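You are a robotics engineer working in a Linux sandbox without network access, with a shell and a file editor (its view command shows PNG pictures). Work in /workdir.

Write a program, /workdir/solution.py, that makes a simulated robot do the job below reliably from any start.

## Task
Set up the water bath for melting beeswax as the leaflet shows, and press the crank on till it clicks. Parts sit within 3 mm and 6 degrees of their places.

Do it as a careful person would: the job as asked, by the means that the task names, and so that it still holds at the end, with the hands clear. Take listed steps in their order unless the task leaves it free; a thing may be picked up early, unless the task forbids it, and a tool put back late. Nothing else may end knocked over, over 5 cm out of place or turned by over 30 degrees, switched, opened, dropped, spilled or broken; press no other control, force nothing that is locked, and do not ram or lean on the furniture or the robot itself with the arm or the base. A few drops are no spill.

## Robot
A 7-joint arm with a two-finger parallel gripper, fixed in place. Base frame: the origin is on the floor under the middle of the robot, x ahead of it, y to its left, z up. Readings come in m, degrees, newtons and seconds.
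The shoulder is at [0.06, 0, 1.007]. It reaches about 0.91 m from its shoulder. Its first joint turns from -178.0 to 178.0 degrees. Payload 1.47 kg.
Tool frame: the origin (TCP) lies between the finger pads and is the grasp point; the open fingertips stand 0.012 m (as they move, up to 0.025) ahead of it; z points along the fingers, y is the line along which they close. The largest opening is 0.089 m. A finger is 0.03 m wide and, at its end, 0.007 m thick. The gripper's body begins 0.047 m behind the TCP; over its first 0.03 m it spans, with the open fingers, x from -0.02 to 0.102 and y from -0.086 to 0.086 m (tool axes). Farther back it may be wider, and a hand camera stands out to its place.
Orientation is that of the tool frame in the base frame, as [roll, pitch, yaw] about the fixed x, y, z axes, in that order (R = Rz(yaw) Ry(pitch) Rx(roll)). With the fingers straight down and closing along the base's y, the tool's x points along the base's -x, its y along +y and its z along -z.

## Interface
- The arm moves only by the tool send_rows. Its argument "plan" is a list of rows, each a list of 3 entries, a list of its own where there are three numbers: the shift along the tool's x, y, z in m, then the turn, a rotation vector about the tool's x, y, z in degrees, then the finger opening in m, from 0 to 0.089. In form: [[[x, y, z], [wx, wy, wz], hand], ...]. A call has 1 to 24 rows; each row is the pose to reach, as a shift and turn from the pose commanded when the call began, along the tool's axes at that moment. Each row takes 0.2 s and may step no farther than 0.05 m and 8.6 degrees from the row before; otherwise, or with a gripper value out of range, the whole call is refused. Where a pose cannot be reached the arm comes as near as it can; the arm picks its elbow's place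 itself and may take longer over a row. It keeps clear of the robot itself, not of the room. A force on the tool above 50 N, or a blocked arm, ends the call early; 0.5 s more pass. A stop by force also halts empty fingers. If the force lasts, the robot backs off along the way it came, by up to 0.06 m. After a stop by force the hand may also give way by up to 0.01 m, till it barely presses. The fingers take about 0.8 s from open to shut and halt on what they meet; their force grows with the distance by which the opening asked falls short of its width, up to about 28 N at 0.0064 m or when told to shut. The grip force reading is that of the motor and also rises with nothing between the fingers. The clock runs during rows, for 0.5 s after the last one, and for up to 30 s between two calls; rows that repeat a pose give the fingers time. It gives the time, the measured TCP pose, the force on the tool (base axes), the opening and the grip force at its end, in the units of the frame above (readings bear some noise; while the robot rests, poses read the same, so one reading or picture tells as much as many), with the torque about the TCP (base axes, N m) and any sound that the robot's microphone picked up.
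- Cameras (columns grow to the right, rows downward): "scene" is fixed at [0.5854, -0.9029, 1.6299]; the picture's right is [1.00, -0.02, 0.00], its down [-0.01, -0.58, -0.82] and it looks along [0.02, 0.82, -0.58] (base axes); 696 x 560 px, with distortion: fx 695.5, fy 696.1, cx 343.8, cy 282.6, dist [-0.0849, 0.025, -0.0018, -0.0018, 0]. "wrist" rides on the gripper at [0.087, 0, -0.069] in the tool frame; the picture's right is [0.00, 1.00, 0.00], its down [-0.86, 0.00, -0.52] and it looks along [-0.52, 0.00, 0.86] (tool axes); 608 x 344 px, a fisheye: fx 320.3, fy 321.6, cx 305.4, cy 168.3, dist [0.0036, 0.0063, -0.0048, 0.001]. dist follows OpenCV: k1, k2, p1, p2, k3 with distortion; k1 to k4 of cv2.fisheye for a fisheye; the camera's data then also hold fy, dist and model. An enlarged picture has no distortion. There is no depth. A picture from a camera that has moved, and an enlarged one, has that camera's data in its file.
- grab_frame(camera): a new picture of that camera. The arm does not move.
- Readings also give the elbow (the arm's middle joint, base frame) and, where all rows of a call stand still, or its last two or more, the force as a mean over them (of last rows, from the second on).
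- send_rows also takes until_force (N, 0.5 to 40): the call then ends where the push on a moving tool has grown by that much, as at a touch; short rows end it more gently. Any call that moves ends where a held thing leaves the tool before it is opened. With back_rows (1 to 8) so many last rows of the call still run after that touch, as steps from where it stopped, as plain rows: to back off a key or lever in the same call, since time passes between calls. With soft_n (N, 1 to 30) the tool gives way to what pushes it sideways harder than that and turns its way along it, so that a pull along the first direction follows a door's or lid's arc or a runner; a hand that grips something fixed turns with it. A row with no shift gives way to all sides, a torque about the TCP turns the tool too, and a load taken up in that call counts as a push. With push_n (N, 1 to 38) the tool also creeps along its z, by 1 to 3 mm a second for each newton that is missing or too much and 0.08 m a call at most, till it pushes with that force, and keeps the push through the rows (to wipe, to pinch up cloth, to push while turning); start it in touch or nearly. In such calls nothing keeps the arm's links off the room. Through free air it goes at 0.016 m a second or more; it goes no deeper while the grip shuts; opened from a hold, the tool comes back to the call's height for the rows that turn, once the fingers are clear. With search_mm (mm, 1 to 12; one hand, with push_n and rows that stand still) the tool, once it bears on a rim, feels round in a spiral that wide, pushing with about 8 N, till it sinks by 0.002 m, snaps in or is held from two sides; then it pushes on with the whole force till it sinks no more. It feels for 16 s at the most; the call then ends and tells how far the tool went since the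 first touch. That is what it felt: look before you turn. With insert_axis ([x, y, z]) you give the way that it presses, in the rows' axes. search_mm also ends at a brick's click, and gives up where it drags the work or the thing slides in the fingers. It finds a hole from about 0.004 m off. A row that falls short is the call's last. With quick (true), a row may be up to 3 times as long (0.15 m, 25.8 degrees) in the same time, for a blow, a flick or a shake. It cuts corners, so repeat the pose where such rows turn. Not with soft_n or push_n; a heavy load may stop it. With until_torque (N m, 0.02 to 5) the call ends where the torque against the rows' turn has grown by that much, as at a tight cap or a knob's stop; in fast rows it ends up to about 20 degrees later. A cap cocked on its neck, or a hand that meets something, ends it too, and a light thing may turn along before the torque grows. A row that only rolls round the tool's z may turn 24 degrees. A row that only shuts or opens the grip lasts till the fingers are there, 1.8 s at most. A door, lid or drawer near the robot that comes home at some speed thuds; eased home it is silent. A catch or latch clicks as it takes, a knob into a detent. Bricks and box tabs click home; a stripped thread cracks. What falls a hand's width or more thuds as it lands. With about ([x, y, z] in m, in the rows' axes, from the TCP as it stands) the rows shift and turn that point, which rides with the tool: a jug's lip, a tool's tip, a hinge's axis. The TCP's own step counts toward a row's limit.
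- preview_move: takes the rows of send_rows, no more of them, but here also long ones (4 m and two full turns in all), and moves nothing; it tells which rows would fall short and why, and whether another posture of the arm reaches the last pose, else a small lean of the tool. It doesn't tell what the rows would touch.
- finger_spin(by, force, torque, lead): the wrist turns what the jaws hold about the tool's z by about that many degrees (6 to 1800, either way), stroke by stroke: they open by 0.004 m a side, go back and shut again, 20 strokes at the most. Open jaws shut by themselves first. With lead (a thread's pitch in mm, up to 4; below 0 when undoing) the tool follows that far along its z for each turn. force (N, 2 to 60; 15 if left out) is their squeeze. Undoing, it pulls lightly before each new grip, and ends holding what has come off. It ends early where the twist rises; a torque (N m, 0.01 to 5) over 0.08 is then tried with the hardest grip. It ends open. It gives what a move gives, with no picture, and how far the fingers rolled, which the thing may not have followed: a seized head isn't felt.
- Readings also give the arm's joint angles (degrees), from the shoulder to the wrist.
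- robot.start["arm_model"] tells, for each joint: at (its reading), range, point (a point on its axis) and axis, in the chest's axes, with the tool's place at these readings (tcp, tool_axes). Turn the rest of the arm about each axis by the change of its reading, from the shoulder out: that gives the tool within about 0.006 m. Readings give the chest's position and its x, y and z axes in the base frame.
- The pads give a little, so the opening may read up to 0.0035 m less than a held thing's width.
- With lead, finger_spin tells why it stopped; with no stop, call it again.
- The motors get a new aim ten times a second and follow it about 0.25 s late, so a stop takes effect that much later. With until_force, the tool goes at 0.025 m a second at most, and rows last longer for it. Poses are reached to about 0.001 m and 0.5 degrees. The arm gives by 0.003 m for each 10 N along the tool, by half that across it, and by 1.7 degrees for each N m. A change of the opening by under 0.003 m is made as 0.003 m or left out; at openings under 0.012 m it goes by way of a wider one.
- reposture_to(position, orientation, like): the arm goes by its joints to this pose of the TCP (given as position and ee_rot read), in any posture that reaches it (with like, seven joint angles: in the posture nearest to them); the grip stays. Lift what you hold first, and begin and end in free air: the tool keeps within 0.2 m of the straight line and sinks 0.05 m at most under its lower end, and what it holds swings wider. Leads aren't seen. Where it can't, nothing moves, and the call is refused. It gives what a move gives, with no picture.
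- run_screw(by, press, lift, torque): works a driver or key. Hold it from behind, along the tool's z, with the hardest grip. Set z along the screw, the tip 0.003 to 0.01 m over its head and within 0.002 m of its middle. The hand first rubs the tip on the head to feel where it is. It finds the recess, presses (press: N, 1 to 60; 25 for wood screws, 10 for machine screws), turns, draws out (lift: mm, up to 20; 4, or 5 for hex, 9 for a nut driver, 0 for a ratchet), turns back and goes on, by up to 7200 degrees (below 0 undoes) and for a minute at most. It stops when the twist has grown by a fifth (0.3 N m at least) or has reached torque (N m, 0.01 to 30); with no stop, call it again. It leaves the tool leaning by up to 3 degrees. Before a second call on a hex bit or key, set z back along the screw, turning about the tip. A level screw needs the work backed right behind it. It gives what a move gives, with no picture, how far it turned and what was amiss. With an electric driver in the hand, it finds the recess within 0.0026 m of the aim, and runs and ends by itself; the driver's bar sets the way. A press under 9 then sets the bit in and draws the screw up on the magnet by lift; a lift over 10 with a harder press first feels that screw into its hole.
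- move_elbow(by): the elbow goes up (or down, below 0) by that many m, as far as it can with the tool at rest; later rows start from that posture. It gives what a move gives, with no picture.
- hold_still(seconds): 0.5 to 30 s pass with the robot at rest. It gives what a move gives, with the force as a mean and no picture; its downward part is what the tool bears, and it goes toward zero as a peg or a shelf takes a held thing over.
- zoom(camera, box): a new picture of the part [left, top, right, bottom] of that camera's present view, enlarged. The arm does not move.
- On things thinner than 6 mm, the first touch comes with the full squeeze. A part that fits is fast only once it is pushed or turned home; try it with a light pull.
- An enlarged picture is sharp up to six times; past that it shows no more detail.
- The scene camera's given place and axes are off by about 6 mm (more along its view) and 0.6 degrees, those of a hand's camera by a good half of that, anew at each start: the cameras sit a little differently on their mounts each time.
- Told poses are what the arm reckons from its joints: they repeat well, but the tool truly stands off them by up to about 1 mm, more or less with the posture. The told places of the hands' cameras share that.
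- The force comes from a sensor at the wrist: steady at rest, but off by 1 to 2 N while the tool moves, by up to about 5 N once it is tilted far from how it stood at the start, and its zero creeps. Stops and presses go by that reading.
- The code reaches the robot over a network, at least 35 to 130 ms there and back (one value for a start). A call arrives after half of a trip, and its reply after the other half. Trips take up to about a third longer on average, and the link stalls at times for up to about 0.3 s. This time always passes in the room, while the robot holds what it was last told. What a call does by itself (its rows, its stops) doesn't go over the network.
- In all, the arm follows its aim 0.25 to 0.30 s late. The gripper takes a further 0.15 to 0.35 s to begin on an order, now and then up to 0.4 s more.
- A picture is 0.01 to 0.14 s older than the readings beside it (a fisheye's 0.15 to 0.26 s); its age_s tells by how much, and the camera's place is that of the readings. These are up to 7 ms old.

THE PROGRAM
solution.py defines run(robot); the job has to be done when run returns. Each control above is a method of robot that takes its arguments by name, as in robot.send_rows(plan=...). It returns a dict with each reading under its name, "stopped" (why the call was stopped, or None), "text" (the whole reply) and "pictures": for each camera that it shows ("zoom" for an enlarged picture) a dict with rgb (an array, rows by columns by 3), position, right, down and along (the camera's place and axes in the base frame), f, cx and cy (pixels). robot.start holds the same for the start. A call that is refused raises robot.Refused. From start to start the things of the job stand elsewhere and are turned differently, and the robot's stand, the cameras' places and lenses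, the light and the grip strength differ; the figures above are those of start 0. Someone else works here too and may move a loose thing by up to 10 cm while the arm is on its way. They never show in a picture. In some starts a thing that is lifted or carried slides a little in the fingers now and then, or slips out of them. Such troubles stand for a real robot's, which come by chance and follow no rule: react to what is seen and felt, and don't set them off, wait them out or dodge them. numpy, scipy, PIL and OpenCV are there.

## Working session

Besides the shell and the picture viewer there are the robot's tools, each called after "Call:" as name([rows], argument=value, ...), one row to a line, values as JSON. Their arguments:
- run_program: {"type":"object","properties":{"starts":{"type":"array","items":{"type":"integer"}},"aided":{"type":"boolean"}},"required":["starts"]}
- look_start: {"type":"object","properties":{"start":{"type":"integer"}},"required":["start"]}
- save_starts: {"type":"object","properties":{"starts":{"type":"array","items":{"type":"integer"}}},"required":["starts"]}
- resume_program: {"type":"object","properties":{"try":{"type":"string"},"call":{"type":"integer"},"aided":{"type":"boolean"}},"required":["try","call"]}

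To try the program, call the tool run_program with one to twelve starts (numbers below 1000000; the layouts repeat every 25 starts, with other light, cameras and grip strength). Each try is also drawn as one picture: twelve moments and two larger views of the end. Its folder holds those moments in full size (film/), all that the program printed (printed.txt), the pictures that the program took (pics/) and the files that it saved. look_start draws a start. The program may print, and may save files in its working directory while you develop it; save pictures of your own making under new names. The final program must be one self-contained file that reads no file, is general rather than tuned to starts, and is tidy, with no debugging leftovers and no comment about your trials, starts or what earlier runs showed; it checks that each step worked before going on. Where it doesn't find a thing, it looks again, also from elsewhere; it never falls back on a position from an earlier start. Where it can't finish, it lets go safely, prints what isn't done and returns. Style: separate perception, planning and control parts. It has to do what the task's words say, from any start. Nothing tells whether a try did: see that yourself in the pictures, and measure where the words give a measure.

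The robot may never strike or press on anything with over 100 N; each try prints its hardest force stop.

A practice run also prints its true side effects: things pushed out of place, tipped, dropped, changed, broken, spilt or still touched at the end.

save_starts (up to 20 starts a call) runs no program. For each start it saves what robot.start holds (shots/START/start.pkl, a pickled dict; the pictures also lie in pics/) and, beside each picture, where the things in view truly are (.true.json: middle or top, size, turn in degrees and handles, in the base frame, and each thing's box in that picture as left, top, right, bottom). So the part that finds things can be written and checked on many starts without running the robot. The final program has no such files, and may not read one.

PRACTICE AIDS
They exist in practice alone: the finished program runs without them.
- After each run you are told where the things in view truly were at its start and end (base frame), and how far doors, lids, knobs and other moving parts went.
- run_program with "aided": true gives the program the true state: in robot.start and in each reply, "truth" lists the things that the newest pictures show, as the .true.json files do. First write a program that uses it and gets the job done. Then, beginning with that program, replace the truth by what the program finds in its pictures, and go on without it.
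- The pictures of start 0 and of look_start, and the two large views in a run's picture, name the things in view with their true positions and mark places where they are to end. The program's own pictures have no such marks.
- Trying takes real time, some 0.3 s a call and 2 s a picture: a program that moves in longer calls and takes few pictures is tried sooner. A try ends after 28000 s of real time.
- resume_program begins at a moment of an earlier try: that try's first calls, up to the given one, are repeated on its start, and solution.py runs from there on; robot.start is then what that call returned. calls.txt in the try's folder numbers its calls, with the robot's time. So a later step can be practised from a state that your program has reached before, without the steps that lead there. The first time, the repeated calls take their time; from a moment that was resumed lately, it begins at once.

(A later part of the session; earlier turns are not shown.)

```bash
cd /workdir && ls && ls dev && wc -l src/*.py solution.py && cat build.sh
```

```text
__pycache__
build.sh
dev
pics
runs
shots
show.py
solution.py
src
start0
cache
collect.py
collect2.py
core0.py
lg
lib.py
logger.py
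m2.py
meas.py
mont.py
rec.py
sm
solution_019.py
st0.py
sub.py
survey_only.py
t1.py
t10.py
t11.py
t12.py
t13.py
t14.py
t15.py
t16.py
t17.py
t18.py
t19.py
t2.py
t20.py
t21.py
t3.py
t4.py
t5.py
t6.py
t7.py
t8.py
t9.py
zs.py
   162 src/a_geometry.py
   193 src/b_shape.py
   204 src/c_parts.py
   322 src/d_fit.py
   242 src/e_scan.py
   316 src/f_world.py
   184 src/g_plan.py
   246 src/h_grasp.py
   116 src/i_arm.py
   207 src/j_observe.py
   343 src/k_job.py
  2549 solution.py
  5084 total
#!/bin/bash
# usage: build.sh [extra files]
cd /workdir
python3 - "$@" <<'P'
import sys,glob
parts=[open(f).read().strip('\n') for f in sorted(glob.glob('src/*.py'))+sys.argv[1:]]
open('solution.py','w').write('\n\n\n'.join(parts)+'\n')
P
python3 -m py_compile solution.py && wc -l solution.py
```

```bash
cd /workdir && cat src/k_job.py src/i_arm.py
```

```text
# ======================================================================
# Control: the job
# ======================================================================

TOUCH = 3.5         # newtons
HARD_PRESS = 40.0   # newtons
ATTEMPTS = 12


class Handler:
    """Takes parts and puts them down, by sight and touch."""

    def __init__(self, arm, pilot, observer, planner, world):
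        self.arm, self.pilot, self.observer, self.planner, self.world = arm, pilot, observer, planner, world
        self.plan = None

    @contextlib.contextmanager
    def trying(self, plan):
        """Tells the planner if what is done meanwhile goes wrong."""
        try:
            yield
        except Trouble:
            self.planner.failed.append(plan)
            raise

    def grasp(self, name, plan):
        """Goes to a part, looks at it from close by and shuts the fingers on it; returns the part's pose."""
        world = self.world
        self.arm.opening, before = opening_round(plan.width), world[name].pose
        with self.trying(plan):
            self.pilot.travel(backed(plan.pose @ plan.grip, APPROACH))
        if not self.observer.confirm(name):
            raise Trouble(f"the {name} isn't where it was")
        world.set_down(world[name])
        with self.trying(plan):
            adapted = self.planner.adapted(name, plan, world[name].pose @ inverse(before))
            if adapted is None:
                raise Trouble(f"the {name} lies otherwise than it seemed")
            self.pinch(name, adapted)
        return adapted.pose

    def pinch(self, name, plan):
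        arm, tool, self.plan = self.arm, plan.pose @ plan.grip, plan
        arm.follow([backed(tool, 0.035)], 0.015)
        if arm.follow([backed(tool, 0.012)], 0.005, until_force=TOUCH):
            arm.follow([tool], 0.003, until_force=TOUCH)
        if pose_gap(arm.tool, tool)[0] < 0.003:
            arm.set_opening(0.0)
        if not (arm.opening == 0 and self.grips()):
            arm.set_opening(opening_round(plan.width))
            self.draw_back()
            raise Trouble(f"the fingers didn't get hold of the {name}")

    def take(self, name, plan):
        pose = self.grasp(name, plan)
        self.world.add(self.world[name].moved(inverse(self.arm.tool) @ pose, held=True))
        self.arm.follow([shifted(self.arm.aim, plan.rise * Z)], 0.01)
        if not self.holds():
            raise Trouble(f"the {name} isn't in the hand")

    def grips(self):
        return max(self.plan.width - 0.0045, self.plan.width / 2) < self.arm.width < self.plan.width + 0.003

    def holds(self):
        return self.grips() and self.observer.confirm(self.world.load.name)

    def waiting_pose(self, goal, depth):
        """The tool pose at which the load waits over a goal that lies so deep."""
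        return shifted(goal @ inverse(self.world.load.pose), (depth + LIFT) * Z)

    def hover(self, goal, depth, aside=np.zeros(3)):
        """Carries the load to where it waits over a goal, or aside from there; returns views of both."""
        load = self.world.load
        self.pilot.travel(shifted(self.waiting_pose(goal, depth), aside))
        centre = carry(goal, load.shape.centre * [1, 1, 0.5]) + (depth + LIFT / 2) * Z + aside / 2
        views = self.observer.glance(centre, max(load.shape.radius, 0.05) + 0.035 + np.linalg.norm(aside) / 2)
        if not (self.grips() and self.world.track(load.name, views)):
            raise Trouble(f"the {load.name} isn't in the hand")
        return views

    def can_leave(self, goal, depth):
        load = self.world.load
        return self.planner.can_leave(load.name, goal @ inverse(load.pose), self.plan.width, depth, 0.0)

    def line_up(self):
        """Brings the load over its place in the bath till the pictures show it there; returns that place."""
        world, name, goal = self.world, self.world.load.name, None
        telling = ("stand", world.landmark, SEATS[name].parent, "paddle")
        guides = [other for other in world.installed if other in telling]
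        for _ in range(5):
            target = self.planner.seat_target(name)
            goal = self.planner.best_goal(world.load, self.plan.width, target) if goal is None else goal
            if goal is None:
                break
            aside = self.observer.sidestep(self.waiting_pose(goal, target.depth))
            views = self.hover(goal, target.depth, aside)
            if world.track(world.landmark, views):
                world.match_load(guides, views)
                if aside.any() and self.can_leave(world.nearest_goal(name, goal), target.depth):
                    world.match_load(guides, self.hover(world.nearest_goal(name, goal), target.depth))
            else:
                self.observer.search_bath()
            goal = world.nearest_goal(name, goal)
            distance, angle = pose_gap(shifted(goal, (target.depth + LIFT) * Z), self.arm.tool @ world.load.pose)
            if not self.can_leave(goal, target.depth):
                goal = None
            elif distance < 0.003 and angle < 2.5:
                return goal
        raise Trouble(f"the {name} can't be put in with this grip")

    def lower(self, tool, depth, entry=np.zeros(3)):
        """Lowers the load, slowly where it enters (shifted by entry) and where it lands, till it touches.

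        Returns how far above the given tool pose that was."""
        legs = [(depth + 0.015, entry, 0.01), (depth + 0.004, entry, 0.005), (depth - 0.005, entry, 0.0015),
                (0.003, 0.0, 0.004), (-0.004, 0.0, 0.001)]
        for height, shift, step in legs:
            if height < 0 or 0.003 <= height < self.arm.aim[2, 3] - tool[2, 3] - 0.002:
                if not self.arm.follow([shifted(tool, shift + height * Z)], step, until_force=TOUCH):
                    break
        return self.arm.tool[2, 3] - tool[2, 3]

    def insert(self):
        """Puts the load into its place in the bath and lets go of it."""
        name = self.world.load.name
        for radius in (0, 2, 4):
            if self.feel_in(self.line_up(), np.array(ring_of(radius, 0, 3 * radius)) * MM):
                if name == "crank":
                    self.press()
                return self.release()
        self.planner.failed.append(self.plan)
        raise Trouble(f"the {name} doesn't go in")

    def feel_in(self, goal, shifts):
        """Lowers the load at a goal and, while it lands on a rim, shifted from there; returns whether it went in."""
        arm, load = self.arm, self.world.load
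        tool, depth = goal @ inverse(load.pose), SEATS[load.name].depth * MM
        shaft = carry(self.world["paddle"].pose, 0.11 * Z) if load.name == "lid" else goal[:3, 3]
        entry, height = (shaft - goal[:3, 3]) * [1, 1, 0], None
        for shift in [np.zeros(3), *shifts]:
            if height is not None:
                arm.follow([shifted(arm.aim, 0.005 * Z), shifted(tool, shift + entry + (height + 0.005) * Z)], 0.003)
            height = self.lower(shifted(tool, shift), depth, entry)
            if not self.grips():
                raise Trouble(f"the {load.name} isn't in the hand")
            if height < (depth - 0.004 if load.name == "crank" else 0.0028):
                return True
        arm.follow([shifted(arm.aim, (depth + LIFT - height) * Z)], 0.008)
        return False

    def press(self):
        """From a touch, presses straight down harder and harder till there is a click, and eases off again."""
        arm = self.arm
        start, touch, unloaded, clicks = arm.aim, arm.tool, arm.force[2], arm.clicks
        for _ in range(12):
            spare, drift = HARD_PRESS - arm.force[2] + unloaded, (arm.tool - touch)[:3, 3]
            if arm.clicks > clicks or spare < 1 or drift[2] < -0.012:
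                break
            if not arm.follow([shifted(arm.aim, -drift * [1, 1, 0] - 0.004 * Z)], 0.002, until_force=min(spare, 40.0)):
                break
        arm.follow([shifted(start, (arm.tool - touch)[2, 3] * Z)], 0.006)

    def park(self, target):
        """Puts the load down on the board."""
        goal = self.planner.best_goal(self.world.load, self.plan.width, target)
        if goal is None:
            raise Trouble(f"there is no place to put the {self.world.load.name} down")
        self.hover(goal, 0.0)
        self.lower(goal @ inverse(self.world.load.pose), 0.0)
        self.release()

    def put_back(self):
        """Lets down whatever the fingers hold, by touch alone, where they took it."""
        tool = self.plan.pose @ self.plan.grip
        self.pilot.travel(shifted(tool, (self.plan.rise + LIFT) * Z))
        self.arm.follow([shifted(tool, -0.01 * Z)], 0.003, until_force=TOUCH)
        self.release()

    def unload(self):
        """Empties the hand after something went wrong."""
        load = self.world.load
        if self.arm.width < 0.0015:
            self.world.add(load.moved(self.arm.tool @ load.pose))
            self.observer.search(load.name)
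            return
        with contextlib.suppress(Trouble):
            if self.holds():
                self.park(self.planner.return_target(self.plan, load.name))
        if self.world.load is not None:
            self.put_back()

    def release(self):
        load = self.world.load
        self.world.add(load.moved(self.arm.tool @ load.pose))
        self.let_go(load.name)

    def let_go(self, name):
        self.arm.set_opening(opening_to_release(self.plan.width))
        self.draw_back()
        if not self.observer.confirm(name):
            raise Trouble(f"the {name} didn't stay where it was put")

    def draw_back(self):
        self.arm.follow([backed(self.arm.aim, APPROACH)], 0.01)


class Job:
    """Goes through the leaflet's steps, checks each and tries again where one goes wrong."""

    def __init__(self, robot):
        kinematics = Kinematics(robot.start)
        self.arm, self.world = Arm(robot), World()
        self.planner = Planner(kinematics, self.world)
        self.pilot = Pilot(self.arm, self.planner.router, self.world)
        self.observer = Observer(self.arm, Eyes(self.arm, kinematics), self.pilot, self.world)
        self.handler = Handler(self.arm, self.pilot, self.observer, self.planner, self.world)

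    def persist(self, step, name):
        """Repeats a step that concerns the named part till it reports that it is done."""
        trouble, troubles = None, 0
        for _ in range(ATTEMPTS):
            try:
                if trouble or name not in self.world.bodies:
                    self.recover(name, afresh=troubles > 1)
                    trouble = None
                if step(name):
                    return
            except Trouble as error:
                trouble, troubles = error, troubles + 1
        raise trouble or Trouble(f"the {name} doesn't come right")

    def recover(self, name, afresh):
        """Empties the hand and finds the part again, if asked without trusting its last pose."""
        if self.world.load is not None:
            self.handler.unload()
        elif afresh or name not in self.world.bodies or not self.observer.confirm(name):
            self.observer.search(name)

    def install(self, name):
        if self.world.is_seated(name):
            self.world.installed.append(name)
            return True
        self.observer.check_table()
        plan, direct = self.planner.next_move(name)
        if plan is None:
            raise Trouble(f"there is no way to grip the {name}")
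        self.handler.take(name, plan)
        if direct:
            self.handler.insert()
        else:
            self.handler.park(Target(plan.goal[None], 0.0, 0.0))
        return False

    def note_spin(self, name):
        """Looks through the beaker at the paddle, which the lid may have turned as it slid down the shaft."""
        self.world.track_spin(name, self.observer.glance(self.world[name].centre, 0.07))
        return True

    def press_crank(self, name):
        """Presses on the hub with shut fingertips unless the crank has clicked already."""
        if self.arm.clicks:
            return True
        tool = self.planner.crank_press()
        if tool is None:
            raise Trouble("the crank's hub can't be reached")
        self.arm.opening = 0.0
        self.pilot.travel(shifted(tool, LIFT * Z))
        self.handler.lower(tool, 0.0)
        self.handler.press()
        self.arm.follow([shifted(tool, LIFT * Z)], 0.01)
        self.observer.confirm(name)
        return False

    def crank_angle(self):
        """Degrees from the direction of the thermometer's socket to that of the crank."""
        return wrap(heading(self.world["crank"].pose[:3, 0]) - heading(self.world["cover"].pose[:3, 0]))

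    def swing_crank_aside(self, name):
        angle = self.crank_angle()
        if abs(angle) > 60:
            return True
        sides = sorted((80, -80), key=lambda side: abs(side - angle))
        self.turn_crank(name, [side - angle for side in sides])
        return False

    def point_crank(self, name):
        angle, to_axis = self.crank_angle(), self.world.towards_axis(self.world[name].pose[:3, 3], np.inf)
        if abs(angle) < 3 and np.linalg.norm(to_axis) < 0.0025:
            return True
        self.turn_crank(name, [-angle])
        return False

    def turn_crank(self, name, choices):
        """Turns the crank by its hub, by the first of the angles that the arm can manage, and centres it."""
        plan = next(filter(None, map(self.planner.crank_turn, choices)), None)
        if plan is None:
            raise Trouble("the crank can't be turned")
        pose, world = levelled(self.handler.grasp(name, plan)), self.world
        start, degrees = self.arm.tool, wrap(heading(plan.goal[:3, 0]) - heading(pose[:3, 0]))
        shares, to_axis = np.linspace(0, 1, 25)[1:], world.towards_axis(pose[:3, 3], 0.0025)
        arc = shifted(spun(pose, degrees * shares), to_axis * shares[:, None])
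        self.arm.follow(arc @ inverse(pose) @ self.arm.aim, 0.01, 5.0)
        turned = heading(self.arm.tool[:3, 1]) - heading(start[:3, 1])
        for body in (world[name], world["paddle"]):
            body.pose = shifted(spun(body.pose, turned), to_axis)
        self.handler.let_go(name)

    def steps(self):
        """The steps in their order: the wording, the method that does it and the part that it concerns."""
        *first, crank, thermometer = [(f"putting in the {name}", self.install, name) for name in SEATS]
        return [("finding the stand", lambda name: True, "stand"),
                *first,
                ("looking how the paddle is turned", self.note_spin, "paddle"),
                crank,
                ("pressing the crank till it clicks", self.press_crank, "crank"),
                ("swinging the crank aside", self.swing_crank_aside, "crank"),
                thermometer,
                ("pointing the crank as the leaflet shows", self.point_crank, "crank")]

    def withdraw(self):
        """Leaves the hand empty and clear of everything."""
        with contextlib.suppress(Trouble):
            if self.world.load is not None:
                self.handler.unload()
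        with contextlib.suppress(Trouble):
            self.pilot.rise(HIGH_UP)

    def run(self):
        todo = self.steps()
        try:
            self.observer.survey()
            while todo:
                self.persist(*todo[0][1:])
                todo.pop(0)
            for name in self.observer.inspect_bath():
                print(f"Not done: the {name} isn't seen at its place.")
        except Trouble as trouble:
            print(f"Stopped, as {trouble}. Not done: {'; '.join(step[0] for step in todo) or 'the last look'}.")
        self.withdraw()


def run(robot):
    Job(robot).run()
# ======================================================================
# Control: moving the arm and taking pictures
# ======================================================================

OVER_LOOSE_THINGS, HIGH_UP = 0.15, 0.28     # heights over the table


class Trouble(Exception):
    """A step went wrong; it may be tried again."""


class Arm:
    """Moves the tool along poses in the base frame; keeps the newest readings and the pose that it aims at."""

    def __init__(self, robot):
        self.robot, self.reading, self.opening, self.clicks = robot, robot.start, OPEN, 0
        self.aim = self.tool

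    @property
    def tool(self):
        turn = Rotation.from_euler("xyz", self.reading["ee_rot"], degrees=True).as_matrix()
        return frame(turn, self.reading["position"])

    @property
    def width(self):
        return self.reading["gripper_width"]

    @property
    def force(self):
        return np.array(self.reading["ft_force"])

    @property
    def elbow_swing(self):
        """Degrees by which the upper arm is rolled out of the posture that the plans assume."""
        return abs(self.reading["joint angles"][2])

    def _call(self, control, **arguments):
        try:
            self.reading = getattr(self.robot, control)(**arguments)
        except self.robot.Refused as refusal:
            raise Trouble(f"the robot refused a move: {refusal}") from refusal
        sounds = self.reading["text"].partition("heard:")[2].partition("\n")[0]
        self.clicks += "snap" in sounds or "click" in sounds

    def send(self, poses, **options):
        """One call of rows; returns whether it ran to its end."""
        steps = inverse(self.aim) @ np.asarray(poses)
        turns = np.degrees(rotation_vector(steps[:, :3, :3]))
        plan = [[shift.tolist(), turn.tolist(), float(self.opening)] for shift, turn in zip(steps[:, :3, 3], turns)]
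        self._call("send_rows", plan=plan, **options)
        done = not self.reading["stopped"] and "out of reach" not in self.reading["text"]
        self.aim = poses[-1] if done else self.tool
        return done

    def follow(self, path, step=0.035, degrees=7.5, **options):
        """Goes along the path; returns whether its end was reached."""
        poses = paced(np.array([self.aim, *path]), step, degrees)
        return all(self.send(chunk, **options) for chunk in np.array_split(poses, -(-len(poses) // 24)))

    def set_opening(self, opening):
        self.opening = opening
        self.send([self.aim] * 2)

    def rest(self, seconds=0.6):
        """Waits in free air, where the measured pose tells what the arm truly aims at."""
        self._call("hold_still", seconds=seconds)
        self.aim = between(self.aim, self.tool, 0.6)

    def raise_elbow(self):
        self._call("move_elbow", by=0.3)

    def reposture(self, tool, angles):
        orientation = Rotation.from_matrix(tool[:3, :3]).as_euler("xyz", degrees=True)
        self._call("reposture_to", position=tool[:3, 3].tolist(), orientation=orientation.tolist(),
                   like=np.degrees(angles).tolist())
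        self.aim = self.tool


class Eyes:
    """Takes enlarged pictures of places in the base frame."""

    def __init__(self, arm, kinematics):
        self.arm, self.kinematics, pictures = arm, kinematics, arm.robot.start["pictures"]
        self.wrist = Camera("wrist", pictures["wrist"], doubt(0.004, 0.4), doubt(0.0003, 0.03))
        self.scene = Camera("scene", pictures["scene"], doubt(0.008, 0.7), doubt(0.001, 0.01))
        self.scene_pose = camera_pose(pictures["scene"])

    def look(self, camera, centre=None, radius=0.0):
        """A view of the ball round the centre, or of all that the camera sees; None if it is out of sight."""
        box = np.r_[0, 0, camera.size]
        if centre is not None:
            pose = twisted(self.arm.tool @ WRIST_CAMERA if camera is self.wrist else self.scene_pose, camera.error)
            local = carry(inverse(pose), centre)
            rim = camera.pixels(local + radius * np.array([X, -X, Y, -Y]))
            box = np.r_[rim.min(0), rim.max(0)].clip(0, np.tile(camera.size, 2))
            if local[2] < 0.03 or (box[2:] - box[:2]).min() < 16:
                return None
        picture = self.arm.robot.zoom(camera=camera.name, box=[int(edge) for edge in box])["pictures"]["zoom"]
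        return View(picture, camera, self.arm.tool, self.arm.width, self._links() if camera is self.scene else NO_LINKS)

    def share_blocked(self, centre, radius):
        """How much of a level square round the centre the arm hides from the scene camera."""
        points = centre + radius * np.array(grid_of(*[np.linspace(-1, 1, 12)] * 2, 0))
        hand = [hand_body(self.arm.width), CAMERA_BODY]
        return hidden_by(hand, self._links(), self.arm.tool, self.scene_pose[:3, 3], points).mean()

    def share_foreseen(self, body, tool, scene):
        """How much of a body's contours, of those that face it, the wrist camera would show from that tool pose."""
        camera = tool @ WRIST_CAMERA
        points = carry(body.pose, body.shape.facing_contours(carry(inverse(body.pose), camera[:3, 3]))[:, :3])
        pixels = self.wrist.pixels(carry(inverse(camera), points))
        hidden = hidden_by([*scene, hand_body(self.arm.width)], NO_LINKS, tool, camera[:3, 3], points)
        return (((pixels > 0) & (pixels < self.wrist.size)).all(1) & ~hidden).mean()

    def _links(self):
        return self.kinematics.links(np.radians([self.arm.reading["joint angles"]]))[0]
```

```bash
cd /workdir && cat src/h_grasp.py src/g_plan.py
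```

```text
# ======================================================================
# Planning: how to take a part and how to put it down
# ======================================================================

APPROACH = 0.05     # the hand comes in and leaves along its fingers by this much
LIFT = 0.025        # a part is lifted, and waits over its place, this far clear
LEAST_ROOM = 0.0012
MOST_LEAN = 78.0
AWKWARD = 6.0       # the cost from which on a transfer is worth avoiding


class Transfer(collections.namedtuple("Transfer", "pose hold grip rise goal cost")):
    """pose: the part as it lies; grip: the tool in the part's frame; rise: its lift; goal: where it goes."""

    @property
    def width(self):
        return self.hold.width * MM


# Poses that a part may go to, what speaks against each, and how deep it goes in there.
Target = collections.namedtuple("Target", "goals costs depth")


def opening_round(width):
    return min(OPEN, width + 0.012)


def opening_to_release(width):
    return min(OPEN, max(width + 0.008, 0.014))


@functools.lru_cache(maxsize=None)
def grips_of(hold, flips):
    """Tool poses in the part's frame that pinch it at the hold, and what speaks against each."""
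    contact = np.linspace((hold.x, hold.y, hold.low), (hold.x, hold.y, hold.high), 21) * MM
    tip, grips, costs = fingertip(hold.width * MM), [], []
    for flip, lean in itertools.product(flips, np.arange(-150, 151, 7.5)):
        turn = about(Z, hold.azimuth + 90 + flip) @ about(Y, 180 + lean)
        sides = (-10, -5, 0, 5, 10) if abs(lean) > 20 else (0,)
        for depth, side in itertools.product((1, 2.5, 4, 5.5, 7, 10, 14), sides):
            grip = frame(turn, contact[10] - turn @ (side * MM, 0, tip - depth * MM))
            across, _, along = carry(inverse(grip), contact).T
            bite = np.minimum(0.015 - np.abs(across), np.minimum(tip - along, along - tip + 0.038))
            length = (bite > 0.001).mean() * (hold.high - hold.low)
            if length > 6 and bite.max() > 0.003:
                grips.append(grip)
                costs.append(hold.cost + 1.5 * (1 - min(length, 18) / 18) + 1.5 * ramp(-bite.max(), -0.007, -0.003)
                             + 20 * abs(across[bite > 0.001].mean()))
    return np.array(grips), np.array(costs)


def lean_of(tools):
    return 180 - tilt(tools)


def lean_cost(tools):
    return np.where(lean_of(tools) < MOST_LEAN, 0.7 * (lean_of(tools) / 45) ** 2, np.inf)


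class Planner:
    """Chooses grips that work both where a part lies and where it is to go; shuns those of plans that failed."""

    def __init__(self, kinematics, world):
        self.kinematics, self.world, self.router = kinematics, world, Router(kinematics, world)
        self.failed = []

    def outward(self, points):
        return unit((points - self.kinematics.shoulder) * [1, 1, 0])

    def seat_target(self, name):
        """A part's place in the bath. The thermometer needs its socket within reach and the crank out of its way."""
        goals = self.world.goals(name)
        costs = np.zeros(len(goals))
        if name == "cover":
            costs = 6 * ramp(goals[:, :3, 0] @ self.outward(goals[0, :3, 3]), -0.1, 0.6)
        if name == "crank":
            costs = np.array([{0: 1.5, 180: 0.5}.get(turn, 0.0) for turn in SEATS[name].turns])
        return Target(goals, costs, SEATS[name].depth * MM)

    def parking_target(self, name, down):
        """Free poses on the board, turned every way, for a part that rests with the given direction down."""
        shape, board = SHAPES[name], self.world["board"]
        spots = carry(board.pose, np.array(grid_of(range(-280, 281, 28), range(-120, 121, 24), 10)) * MM)
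        obstacles, skin = self.world.standing([name, "board"]), shape.skin(max(0.004, shape.radius / 8))
        reach = np.linalg.norm((spots - self.kinematics.shoulder)[:, :2], axis=1)
        goals, costs = [], []
        for yaw in range(0, 360, 30):
            poses = resting(shape, about(Z, yaw) @ rest_turns(name, [down], 360)[0], spots)
            rim = (board.shape.high[:2] - np.abs(carry(inverse(board.pose) @ poses, skin)[..., :2])).min((1, 2))
            room = clearance(poses, np.c_[skin, np.zeros(len(skin))], obstacles, -np.inf, 0.09)
            cost = np.where(np.minimum(rim, room) > 0.012,
                            3 * np.abs(reach - 0.57) + 15 * (0.09 - room) + ramp(-rim, -0.05, -0.01), np.inf)
            best = distinct(shape, poses, 1 / (1 + cost), 2, 0.08)
            goals.extend(poses[best])
            costs.extend(cost[best])
        return Target(np.reshape(goals, (-1, 4, 4)), np.array(costs), 0.0)

    def return_target(self, plan, name):
        """Free poses on the board for a part that rests in one of its usual ways or, failing that, as it lay."""
        targets = [self.parking_target(name, down) for down in RESTS[name] + [-plan.pose[2, :3]]]
        goals = np.concatenate([target.goals for target in targets])
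        costs = np.concatenate([target.costs + 3 * (target is targets[-1]) for target in targets])
        if not SYMMETRY[name]:
            return Target(np.concatenate([spun(goal, range(0, 360, 30)) for goal in goals]), np.repeat(costs, 12), 0.0)
        return Target(goals, costs, 0.0)

    def next_move(self, name):
        """The transfer that takes a part to its place or, where that is better, to a stopover; and which it is."""
        body, target = self.world[name], self.seat_target(name)
        direct = self.transfer(body, target)
        if direct is not None and direct.cost < AWKWARD:
            return direct, True
        detour = self.stopover(body, target, direct.cost + 1.5 if direct else np.inf)
        return detour or direct, detour is None

    def crank_turn(self, degrees):
        """A grip on the crank's hub and the tool's path that turn it by that much, or by a part of it; or None."""
        crank = self.world["crank"]
        for share in (1.0, 0.5, 0.25):
            arc = spun(levelled(crank.pose), np.linspace(0, share * degrees, 25))
            plan = self.transfer(crank, Target(arc[-1:], 0.0, 0.0), HUB_HOLDS, limit=AWKWARD - 2 * share)
            if plan is not None and self.router.arm_is_clear(arc @ plan.grip).all():
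                rolls = self.kinematics.solve(arc @ plan.grip)[0][:, 6]
                if np.abs(np.diff(rolls)).max() < 1:
                    return plan
        return None

    def crank_press(self):
        """The pose at which the shut fingertips touch the top of the crank's hub, or None."""
        crank = self.world["crank"]
        turns = np.array([about(Z, azimuth) @ about(Y, 180 + lean)
                          for azimuth in range(0, 360, 30) for lean in range(-40, 41, 10)])
        corners = finger_shape(0.0).corners @ np.swapaxes(turns, 1, 2)
        lowest = corners[..., 2:] < corners[..., 2:].min(1, keepdims=True) + 1e-4
        tools = frames(turns, carry(crank.pose, HUB_TOP * Z) - (corners * lowest).sum(1) / lowest.sum(1))
        costs = self._costs(shifted(tools, 0.005 * Z), LIFT, [(0.0, ())])
        return tools[costs.argmin()] if np.isfinite(costs.min()) else None

    def stopover(self, body, target, limit=np.inf):
        """A transfer to a place on the board from which the part can go on to the target, or None."""
        best = None
        for down in RESTS[body.name]:
            parking = self.parking_target(body.name, down)
            if self.transfer(body, parking, limit=limit) is None:
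                continue
            for goal, cost in zip(parking.goals, parking.costs):
                with self.world.supposing(body.moved(goal)) as parked:
                    onward = self.transfer(parked, target, limit=limit - cost - 1)
                first = onward and self.transfer(body, Target(goal[None], cost + onward.cost, 0.0), limit=limit)
                if first:
                    best, limit = first, first.cost - 0.3
        return best

    def transfer(self, body, target, holds=None, limit=np.inf):
        """The best way, costing less than the limit, to move the body to the target; or None."""
        name, is_round, best = body.name, not SYMMETRY[body.name], None
        poses = spun(body.pose, heading(body.pose[2, :2]) + np.arange(0, 360, 15)) if is_round else body.pose[None]
        rise = self._rise(body)
        for hold in (holds or HOLDS[name]) if len(target.goals) else ():
            (grips, costs), width = grips_of(hold, (0,) if is_round else (0, 180)), hold.width * MM
            for plan in self.failed:
                costs = costs + (plan.hold is hold) * ramp((grips[:, :3, :3] * plan.grip[:3, :3]).sum((1, 2)), 2.9, 3.0)
            least = (costs + lean_cost(poses @ grips[:, None]).min(1)
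                     + (lean_cost(target.goals @ grips[:, None]) + target.costs).min(1))
            order = np.argsort(least)
            for batch in np.array_split(order, len(order) * max(len(poses), 8) // 600 + 1):
                batch = batch[least[batch] < limit]
                picks = costs[batch, None] + self._costs(poses @ grips[batch, None], rise,
                                                         [(opening_round(width), ()), (width, [name])])
                useful = picks.min(1, initial=np.inf) < limit
                batch, picks = batch[useful], picks[useful]
                places = target.costs + self._place_costs(name, target.goals @ grips[batch, None], width, target.depth)
                for _ in range(12 * bool(len(batch))):
                    index = (picks.min(1) + places.min(1)).argmin()
                    pick, place = picks[index].argmin(), places[index].argmin()
                    plan = Transfer(poses[pick], hold, grips[batch[index]], rise, target.goals[place],
                                    picks[index, pick] + places[index, place])
                    if plan.cost >= limit:
                        break
                    if not self.can_take(name, plan):
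                        picks[index, pick] = np.inf
                    elif not self.can_leave(name, plan.goal @ plan.grip, width, target.depth):
                        places[index, place] = np.inf
                    else:
                        best, limit = plan, plan.cost - 0.05
        return best

    def adapted(self, name, plan, change):
        """The plan after a change of the part's pose, or None. Where room is short, a slight turn isn't followed."""
        poses, hold = [change @ plan.pose], plan.hold
        if pose_gap(poses[0], plan.pose)[1] < 5:
            contact = carry(plan.pose, np.array([hold.x, hold.y, (hold.low + hold.high) / 2]) * MM)
            poses += [shifted(plan.pose, carry(change, contact) - contact + lift * Z) for lift in (0.0, 0.001)]
        plans = (plan._replace(pose=pose) for pose in poses)
        return next((plan for plan in plans if self.can_take(name, plan, 0.0)), None)

    def best_goal(self, load, width, target):
        """The best of the target's goals for a part that is in the hand already, or None."""
        tools = target.goals @ inverse(load.pose)
        costs = target.costs + self._place_costs(load.name, tools, width, target.depth)
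        for index in np.argsort(costs)[:np.isfinite(costs).sum()]:
            if self.can_leave(load.name, tools[index], width, target.depth):
                return target.goals[index]
        return None

    def _rise(self, body):
        """How far a part has to be lifted to come clear of what it sits in."""
        heights = np.arange(LIFT, 0.13, 0.01)
        bath = [self.world[name] for name in self.world.installed if name != body.name]
        room = clearance(shifted(np.tile(body.pose, (len(heights), 1, 1)), heights[:, None] * Z),
                         body.shape.probe, bath, -np.inf)
        return heights[np.argmax(room >= min(0.012, room.max()))]

    def _place_costs(self, name, tools, width, depth):
        return self._costs(tools, depth + LIFT, [(opening_to_release(width), [name]), (width, [name])])

    def _costs(self, tools, rise, hands):
        """What speaks against each of an array of tool poses: lean, strain and lack of room for the given hands."""
        flat = tools.reshape(-1, 4, 4)
        costs, room = lean_cost(flat), np.full(len(flat), np.inf)
        for poses in (shifted(flat, rise * Z), backed(flat, APPROACH), flat):
            live = np.flatnonzero(np.isfinite(costs))
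            if len(live):
                costs[live] += 0.4 * self.kinematics.strain(poses[live])
        for opening, without in hands:
            live = np.flatnonzero(np.isfinite(costs) & (room > LEAST_ROOM))
            for batch in np.array_split(live, len(live) // 500 + 1) if len(live) else ():
                probe = hand_probe(round(opening, 3), 0.009)
                room[batch] = np.minimum(room[batch], self.router.room(flat[batch], probe, without))
        costs += np.where(room > LEAST_ROOM, 2.0 * ramp(-room, -0.005, -LEAST_ROOM) ** 2, np.inf)
        return costs.reshape(tools.shape[:-2])

    def _is_free(self, start, end, opening, without, room):
        path = np.concatenate([[start], straight_path(start, end, 0.01)])
        return (self.router.room(path, probe_for(opening), without).min() > room - 0.0005
                and self.router.arm_is_clear(path[[0, -1]]).all())

    def can_take(self, name, plan, room=LEAST_ROOM):
        tool = plan.pose @ plan.grip
        return (self._is_free(backed(tool, APPROACH), tool, opening_round(plan.width), (), room)
                and self._is_free(tool, shifted(tool, plan.rise * Z), plan.width, [name], room))

    def can_leave(self, name, tool, width, depth, room=LEAST_ROOM):
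        """Whether the hand can lower a part to that pose, let go of it and draw back."""
        return (self._is_free(shifted(tool, (depth + LIFT) * Z), tool, width, [name], room)
                and self._is_free(tool, backed(tool, APPROACH), opening_to_release(width), [name], room))
# ======================================================================
# Planning: reach, room and routes
# ======================================================================

class Kinematics:
    """The arm with its elbow straight up, kept well inside its joints' ranges."""

    LOW = np.radians([-170, -100, 0, 39, -125, -5, -166])
    HIGH = np.radians([170, 110, 0, 172, 125, 168, 166])

    def __init__(self, start):
        model, chest = start["arm_model"], frame(np.transpose(start["chest axes"]), start["chest position"])
        self.points, self.axes = carry(chest, model["point"]), unit(model["axis"] @ chest[:3, :3].T)
        self.tool = chest @ frame(rotation(rotation_vector(np.transpose(model["tool_axes"]))), model["tcp"])
        self.given, self.shoulder = np.radians(model["at"]), self.points[1]

    def forward(self, angles):
        """Tool poses, joint axes and points on these axes, for rows of joint angles."""
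        turn, shift = np.tile(np.eye(3), (len(angles), 1, 1)), np.zeros((len(angles), 3))
        axes, points = [], []
        for axis, point, change in zip(self.axes, self.points, (angles - self.given).T):
            axes.append(turn @ axis)
            points.append(turn @ point + shift)
            turn = turn @ rotation(change[:, None] * axis)
            shift = points[-1] - turn @ point
        return frames(turn, shift) @ self.tool, np.stack(axes, 1), np.stack(points, 1)

    def solve(self, tools):
        """Joint angles for a stack of tool poses, and which of the poses they reach."""
        offset = tools[:, :3, 3] - 0.2 * tools[:, :3, 2] - self.shoulder
        outward = unit(offset * [1, 1, 0])
        swing = np.arctan2(outward[:, 1], outward[:, 0])
        roll = np.arctan2((tools[:, :3, 1] * outward).sum(1), (tools[:, :3, 0] * outward).sum(1))
        angles = np.tile(np.radians([0.0, 10, 0, 95, 0, 65, 0]), (len(tools), 1))
        angles[:, 0], angles[:, 6] = swing, -roll
        todo, reached = np.arange(len(tools)), np.zeros(len(tools), bool)
        for _ in range(20):
            poses, axes, points = self.forward(angles[todo])
            miss = np.c_[tools[todo, :3, 3] - poses[:, :3, 3],
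                         0.25 * rotation_vector(tools[todo, :3, :3] @ np.swapaxes(poses[:, :3, :3], 1, 2))]
            reached[todo] = np.linalg.norm(miss, axis=1) < 0.0007
            rates = np.concatenate([np.cross(axes, poses[:, None, :3, 3] - points), 0.25 * axes], 2)
            rates[:, 2] = 0
            damped = np.swapaxes(rates, 1, 2) @ rates + 1e-4 * np.eye(6)
            step = (rates @ np.linalg.solve(damped, miss[..., None]))[..., 0]
            step /= np.maximum(1, np.abs(step).max(1, keepdims=True) / 0.5)
            angles[todo] = (angles[todo] + step).clip(self.LOW, self.HIGH)
            todo = todo[~reached[todo]]
            if not len(todo):
                break
        return angles, reached

    def strain(self, tools):
        """How awkward each pose is for the arm; infinite where it is out of reach."""
        angles, reached = self.solve(tools)
        elbow, twist, bend, roll = np.degrees(angles[:, 3:]).T
        strain = (ramp(-elbow, -62, -39) ** 2 + 3 * ramp(-elbow, -48, -39)
                  + ramp(abs(twist), 30, 125) ** 2 + ramp(-bend, -35, 5) ** 2
                  + 0.15 * ramp(abs(roll), 0, 166) + 0.6 * ramp(abs(roll), 135, 166))
        return np.where(reached, strain, np.inf)

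    def links(self, angles):
        """Middles of spheres that fill the arm from the shoulder to the hand."""
        tools, axes, points = self.forward(angles)
        knots = [points[:, 1], points[:, 3], points[:, 4] - 0.24 * axes[:, 4], points[:, 4],
                 carry(tools, [[0, 0, -0.25]])[:, 0], points[:, 6]]
        return np.stack([a + (b - a) * share for a, b, count in zip(knots, knots[1:], (5, 3, 5, 1, 2))
                         for share in np.arange(1, count + 1) / count], 1)


@functools.lru_cache(maxsize=None)
def hand_probe(opening, spacing=0.004):
    """Points on the hand's skin, each with the extra room that it should keep."""
    fingers = finger_shape(opening).skin(spacing)
    rest = np.vstack([palm_shape(opening).skin(2.5 * spacing), CAMERA_SHAPE.skin(2.5 * spacing)])
    return np.vstack([np.c_[fingers, np.zeros(len(fingers))], np.c_[rest, np.full(len(rest), 0.004)]])


def probe_for(opening, load=None):
    probe = hand_probe(round(opening, 3))
    if load is None:
        return probe
    return np.vstack([probe, np.c_[carry(load.pose, load.shape.probe[:, :3]), load.shape.probe[:, 3]]])


def clearance(tools, probe, bodies, table, reach=0.03):
    """For each tool pose, the least room between the probe and the table or a body, capped at reach."""
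    points = carry(tools.astype(np.float32), probe[:, :3].astype(np.float32)).reshape(-1, 3)
    room, (x, y, z) = points[:, 2] - table, np.ascontiguousarray(points.T)
    for body in bodies:
        corners = carry(body.pose, body.shape.corners)
        low, high = corners.min(0) - reach, corners.max(0) + reach
        near = np.flatnonzero((z < high[2]) & (x > low[0]) & (x < high[0]) & (y > low[1]) & (y < high[1]))
        if len(near):
            room[near] = np.minimum(room[near], body.shape.distance(carry(inverse(body.pose), points[near]), reach))
    return (np.minimum(room, reach).reshape(len(tools), -1) - probe[:, 3]).min(1)


class Router:
    """Finds ways for the hand between the things on the table."""

    MARGIN = 0.02

    def __init__(self, kinematics, world):
        self.kinematics, self.world = kinematics, world

    def room(self, tools, probe, without=()):
        return clearance(tools, probe, self.world.standing(without), self.world.table)

    def arm_is_clear(self, tools):
        """Whether the arm reaches each pose with its links off the things."""
        angles, reached = self.kinematics.solve(tools)
        links = self.kinematics.links(angles)
        room = clearance(frames(np.eye(3), links.reshape(-1, 3)), np.zeros((1, 4)), self.world.standing(),
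                         self.world.table, 0.1)
        return reached & (room.reshape(len(tools), -1).min(1) > LINK_RADIUS + 0.01)

    def route(self, start, goal, probe):
        """A free path between two poses that rises no higher than it has to, or None."""
        room_at_ends = self.room(np.array([start, goal]), probe)
        for path in (path for pull in (0.0, 0.04, 0.08, 0.13, 0.19) for path in self._sweeps(start, goal, pull)):
            length = np.r_[0, np.cumsum(step_lengths(path, 1.0, 500.0))]
            need = np.minimum(self.MARGIN, np.minimum(room_at_ends[0] + 0.4 * length,
                                                      room_at_ends[1] + 0.4 * (length[-1] - length)) - 0.001)
            path = self._lifted(path, length, need, probe)
            if path is not None:
                path = np.concatenate([[start], straight_path(start, path[0]), path[1:], straight_path(path[-1], goal)])
                if self.arm_is_clear(path[2:]).all() and self.room(path, probe).min() >= need.min() - 0.001:
                    return path
        return None

    def _sweeps(self, start, goal, pull):
        """Two paths that draw in towards the shoulder, cross over and go out; the less awkward one is first.

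        One crosses in a line while it turns the way that the last joint allows; the other moves all joints evenly."""
        kinematics = self.kinematics
        first, last = (shifted(pose, pull * unit((kinematics.shoulder - pose[:3, 3]) * [1, 1, 0]))
                       for pose in (start, goal))
        angles = kinematics.solve(np.array([first, last]))[0]
        change = angles[1] - angles[0]
        spin = np.degrees(change[0] - change[6])
        spin += wrap(heading(last[:3, 1]) - heading(first[:3, 1]) - spin)
        lean = rotation_vector(first[:3, :3].T @ about(Z, -spin) @ last[:3, :3])
        distance = np.linalg.norm(last[:3, 3] - first[:3, 3])
        count = int(max(distance / 0.02, abs(spin) / 7, np.linalg.norm(lean) / 0.1)) + 1
        shares = np.arange(1, count + 1)[:, None] / count
        in_line = frames(about(Z, spin * shares) @ first[:3, :3] @ rotation(lean * shares),
                         first[:3, 3] + (last[:3, 3] - first[:3, 3]) * shares)
        by_joints = kinematics.forward(angles[0] + change * shares)[0]
        crossings = [in_line, by_joints]
        if kinematics.strain(in_line).max() > kinematics.strain(by_joints).max() + 0.3:
            crossings.reverse()
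        return [np.concatenate([[start], straight_path(start, poses[0]), poses[1:], straight_path(poses[-1], goal)])
                for poses in crossings]

    def _lifted(self, path, length, need, probe):
        """The path raised wherever it lacks room, or None if that doesn't help."""
        lifts, tight = np.zeros(len(path)), np.arange(len(path))
        for _ in range(16):
            tight = tight[self.room(shifted(path[tight], lifts[tight, None] * Z), probe) < need[tight]]
            if not len(tight):
                apart = (np.abs(length[:, None] - length) - 0.03).clip(0, None)
                return shifted(path, (lifts - 1.2 * apart).max(1)[:, None] * Z)
            lifts[tight] += 0.015
        return None

    def viewpoint(self, target, distance, look, roll, opening=OPEN):
        """A tool pose from which the wrist camera sees the target about along `look`.

        roll is the wished angle (degrees) of the camera round the hand, from the side away from the shoulder."""
        aims = [about(Z, azimuth) @ about(Y, 180 - tilt) @ about(Z, spin)
                for tilt in (4, 15, 26, 37, 48, 59) for azimuth in range(0, 360, 20) for spin in range(0, 360, 20)]
        aims = np.array(aims)
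        tools = frames(aims @ about(X, -8), target - distance * aims[:, :, 2]) @ inverse(WRIST_CAMERA)
        outward = heading(target - self.kinematics.shoulder)
        rolls = wrap(np.degrees(np.arctan2(tools[:, 1, 0], tools[:, 0, 0])) - outward)
        cost = np.arccos((aims[:, :, 2] @ unit(look)).clip(-1, 1)) * 4 + np.abs(rolls - roll) / 60
        cost += 5 * ramp(tools[:, 2, 2], -0.8, -0.3)
        cost += self.kinematics.strain(tools)
        for index in np.argsort(cost)[:np.isfinite(cost).sum()]:
            tool = tools[index:index + 1]
            if self.room(tool, probe_for(opening))[0] > self.MARGIN and self.arm_is_clear(tool)[0]:
                return tool[0]
        return None
```

```bash
cd /workdir && cat dev/logger.py dev/lg dev/sm; ls runs
```

```text
import pickle, time, traceback
_LOG=open('log.txt','w'); _N=[0]; _REC=[]; _JOB=[None]; _TRUTH={}
_NAMES={'warmer stand':'stand','unlit tea light':'tealight','oblong water pan':'pan','red pan cover':'cover','melting beaker':'beaker','stirring paddle':'paddle','beaker lid':'lid','dial thermometer':'thermometer','stirring crank':'crank','thermometer holder':'holder'}
def _log(*a): print(*a,file=_LOG,flush=True)
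def _r(x,n=1): return np.round(np.asarray(x,float),n).tolist()
class _Spy:
    def __init__(s,robot): s._robot=robot; s.start=robot.start; s.Refused=robot.Refused
    def __getattr__(s,name):
        f=getattr(s._robot,name)
        def g(**k):
            _N[0]+=1
            r=f(**k)
            if r.get('truth'):
                t=r['truth']; t=t['things'] if isinstance(t,dict) else t
                _TRUTH.update({_NAMES.get(x['name']):x for x in t})
            if name not in('zoom','preview_move'):
                extra=[l for l in r['text'].split('\n') if l.split(':')[0] not in('t','position','ee_rot','ft_force','moment','gripper_width','gripper_force','joint angles','elbow','chest position','chest axes','mean force',"joints allow a turn about the tool's z of")]
                if name!='hold_still' or extra: _log(f"  #{_N[0]} {name[:4]} t{r['t']:.0f} n{len(k.get('plan',[]))}",{a:b for a,b in k.items() if a not in('plan','position','orientation','like')} or '',_r(np.array(r['position'])*1000),'F',_r(r['ft_force']),'w',_r(r['gripper_width']*1000),'q',[int(q) for q in r['joint angles']],'|'.join(extra).replace('the force on the tool changed by as much as was asked; the commanded pose now lies on the row\'s line, as far along as the tool got','TOUCH')[:300])
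            return r
        return g
def _state(w): return dict(bodies={n:(b.pose.copy(),b.held) for n,b in w.bodies.items()},table=w.table,installed=list(w.installed))
def _viewrec(v): return dict({k:x for k,x in v.__dict__.items() if k not in('rgb','hand','_levels','_oriented','camera')},camera=v.camera.name,error=v.camera.error.copy(),beige=v.camera.beige)
def _patch(cls,name,after=None,before=None):
    f=getattr(cls,name)
    def g(s,*a,**k):
        t0=time.process_time(); c=before(s,*a,**k) if before else None
        r=f(s,*a,**k)
        if after: after(s,r,c,time.process_time()-t0,*a,**k)
        return r
    setattr(cls,name,g)
def _look(s,r,c,dt,*a,**k):
    if r is not None: r.call=_N[0]
_patch(Eyes,'look',_look)
def _err(b,tool):
    if b.name not in _TRUTH: return ''
    return 'vs truth '+str(_r((carry(b.placed(tool),b.shape.centre)-_TRUTH[b.name]['centre'])*1000))+f" tilt {tilt(b.placed(tool)):.1f}/{_TRUTH[b.name]['tilt']}"+(f" yaw {heading(b.placed(tool)[:3,0]):.1f}/{[v for k,v in _TRUTH[b.name].items() if 'turn' in k or 'yaw' in k]}" if b.name in('paddle','crank') else '')
def _delta(old,new): return f"d{_r((new[:3,3]-old[:3,3])*1000)} r{_r(np.degrees(rotation_vector(new[:3,:3]@old[:3,:3].T)))}"
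def _track(s,r,c,dt,name,views):
    _REC.append(dict(kind='track',name=name,before=c,after=_state(s),views=[_viewrec(v) for v in views],ok=r))
    _log(f"[{len(_REC)-1}] track {name}{'(held)' if s[name].held else ''} {r}",_delta(c['bodies'][name][0],s[name].pose),'agree',[_r(agreement(s[name],[v],s.others(name)),2) for v in views],_err(s[name],views[0].tool),f'{dt:.1f}s')
_patch(World,'track',_track,lambda s,*a,**k:_state(s))
def _match(s,r,c,dt,names,views):
    _REC.append(dict(kind='match',name=s.load.name,names=list(names),before=c,after=_state(s),views=[_viewrec(v) for v in views]))
    _log(f"[{len(_REC)-1}] match",*[n+' '+_delta(c['bodies'][n][0],s[n].pose)+' '+str([_r(agreement(s[n],[v],s.others(n)),2) for v in views]) for n in [s.load.name,*names]],'slip',[_r(v.slip[:3]*1000) for v in views])
_patch(World,'match_load',_match,lambda s,*a,**k:_state(s))
def _find(s,r,c,dt,name,views,*a,**k):
    _REC.append(dict(kind='find',name=name,args=(a,k),before=c,views=[_viewrec(v) for v in views],ok=r is not None))
    if r is None or a or k.get('thorough'): _log(f"[{len(_REC)-1}] find {name}",len(views),None if r is None else (_r(r.centre*1000),_r(tilt(r.pose)),_r(agreement(r,views,s.others(name)),2)),f'{dt:.1f}s')
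_patch(World,'find',_find,lambda s,*a,**k:_state(s))
def _moved(s,r,c,dt,name,views):
    if r:
        _REC.append(dict(kind='moved',name=name,before=_state(s),views=[_viewrec(v) for v in views])); _log(f"[{len(_REC)-1}] seems moved {name}")
_patch(World,'seems_moved',_moved)
def _transfer(s,r,c,dt,name):
    r,direct=r if isinstance(name,str) else (r,'turn %.0f'%name)
    _REC.append(dict(kind='plan',name=name,before=_state(s.world),views=[],plan=r and (r.pose,tuple(r.hold),*r[2:])))
    _log(f"[{len(_REC)-1}] plan {name} direct={direct}",None if r is None else f"lean {lean_of(r.pose@r.grip):.0f}/{lean_of(r.goal@r.grip):.0f} w{r.width*1000:.0f} cost {r.cost:.1f} grip {_r(r.grip[:3,3]*1000)}",f'{dt:.1f}s')
_patch(Planner,'next_move',_transfer); _patch(Planner,'crank_turn',_transfer)
def _lower(s,r,c,dt,*a,**k): _log('lowered to',_r(r*1000))
_patch(Handler,'lower',_lower)
def _send(s,r,c,dt,poses,**k):
    if r and not k.get('quiet'): _log('      lag',_r((s.tool[:3,3]-poses[-1][:3,3])*1000),_r(pose_gap(s.tool,poses[-1])[1],2))
_patch(Arm,'send',_send)
def _rest(s,r,c,dt,*a): _log('      rest',_r((s.tool[:3,3]-c[:3,3])*1000),_r(pose_gap(s.tool,c)[1],2),'F',_r(s.reading['ft_force']))
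_patch(Arm,'rest',_rest,lambda s,*a:s.aim.copy())
def _installed(s,r,c,dt,step,name):
    if name=='stand': return
    w=s.world; _log(f"== {step.__name__} {name} done at call {_N[0]}; misfit",_r(np.array(w.misfit(name))*[1000,1]),'true paddle',[v for k,v in _TRUTH.get('paddle',{}).items() if 'turn' in k or 'yaw' in k],'off axis',_r((w[name].pose-w['stand'].pose)[:2,3]*1000))
    e=s.observer.eyes
    _REC.append(dict(kind='done',name=name,call=_N[0],before=_state(w),views=[],cams={c.name:(c.error,c.beige) for c in(e.wrist,e.scene)}))
_patch(Job,'persist',_installed)
_patch(Observer,'inspect_bath',lambda s,r,c,dt:_log('inspect',r,{n:_r(np.array(s.world.misfit(n))*[1000,1]) for n in SEATS}))
_patch(Job,'__init__',lambda s,*a:_JOB.__setitem__(0,s))
def _trouble(s,*a): Exception.__init__(s,*a); _log('!! Trouble',*a)
Trouble.__init__=_trouble
_run=run
def run(robot):
    t0=time.time()
    try: _run(_Spy(robot))
    except Exception: _log(traceback.format_exc()); print(traceback.format_exc()[-300:])
    finally:
        if 'stand' in _TRUTH: _log('TRUE offsets',{n:_r((np.array(_TRUTH[n]['centre'])-_TRUTH['stand']['centre'])*1000,0) for n in SEATS if n in _TRUTH})
        _log('real %.0f cpu %.0f calls %d'%(time.time()-t0,time.process_time(),_N[0]))
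        pickle.dump(dict(rec=_REC,start=robot.start),open('rec.pkl','wb'))
#!/bin/bash
# short log: dev/lg 012_start1 [from-regex]
grep -v '^   \|^  #' /workdir/runs/$1/log.txt | sed -n "/${2:-.}/,\$p" | sed 's/ slip \[\[.*//; s/ [0-9.]*s$//; s/, /,/g' | cut -c1-${3:-150}
#!/bin/bash
# summary of runs: dev/sm 014
for d in /workdir/runs/$1_start*; do echo "## $(basename $d) $(grep -h '^real' $d/log.txt)"; grep -h "Trouble\|seems moved\|Traceback\|Error\|direct=False\| False " $d/log.txt | cut -c1-110 | head -${2:-12}; grep -h "^inspect" $d/log.txt | sed 's/ {.*//' | grep -v '\[\]'; done
002_start0
004_start0
005_start0
006_start0
007_start0
007_start9
008_start0
009_start1
009_start10
009_start11
009_start12
009_start2
009_start3
009_start4
009_start5
009_start6
009_start7
009_start8
009_start9
010_start3
010_start6
011_start0
011_start1
011_start2
011_start3
011_start5
011_start6
012_start0
012_start1
012_start2
012_start3
012_start5
012_start6
013_start1
013_start10
013_start2
013_start4
013_start5
013_start7
013_start8
013_start9
014_start11
014_start12
014_start28
014_start31
014_start35
014_start5
014_start52
014_start7
015_start5
016_start7
017_start12
017_start3
017_start30
017_start35
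017_start6
017_start7
018_start1002
018_start25
018_start26
018_start27
018_start29
018_start33
018_start34
018_start36
019_start13
019_start14
019_start15
019_start16
019_start17
019_start18
019_start19
019_start20
019_start21
019_start22
019_start23
019_start24
020_start16
020_start21
021_start16
022_start16
```

```bash
cd /workdir && ./build.sh dev/logger.py
```

```text
2635 solution.py
```

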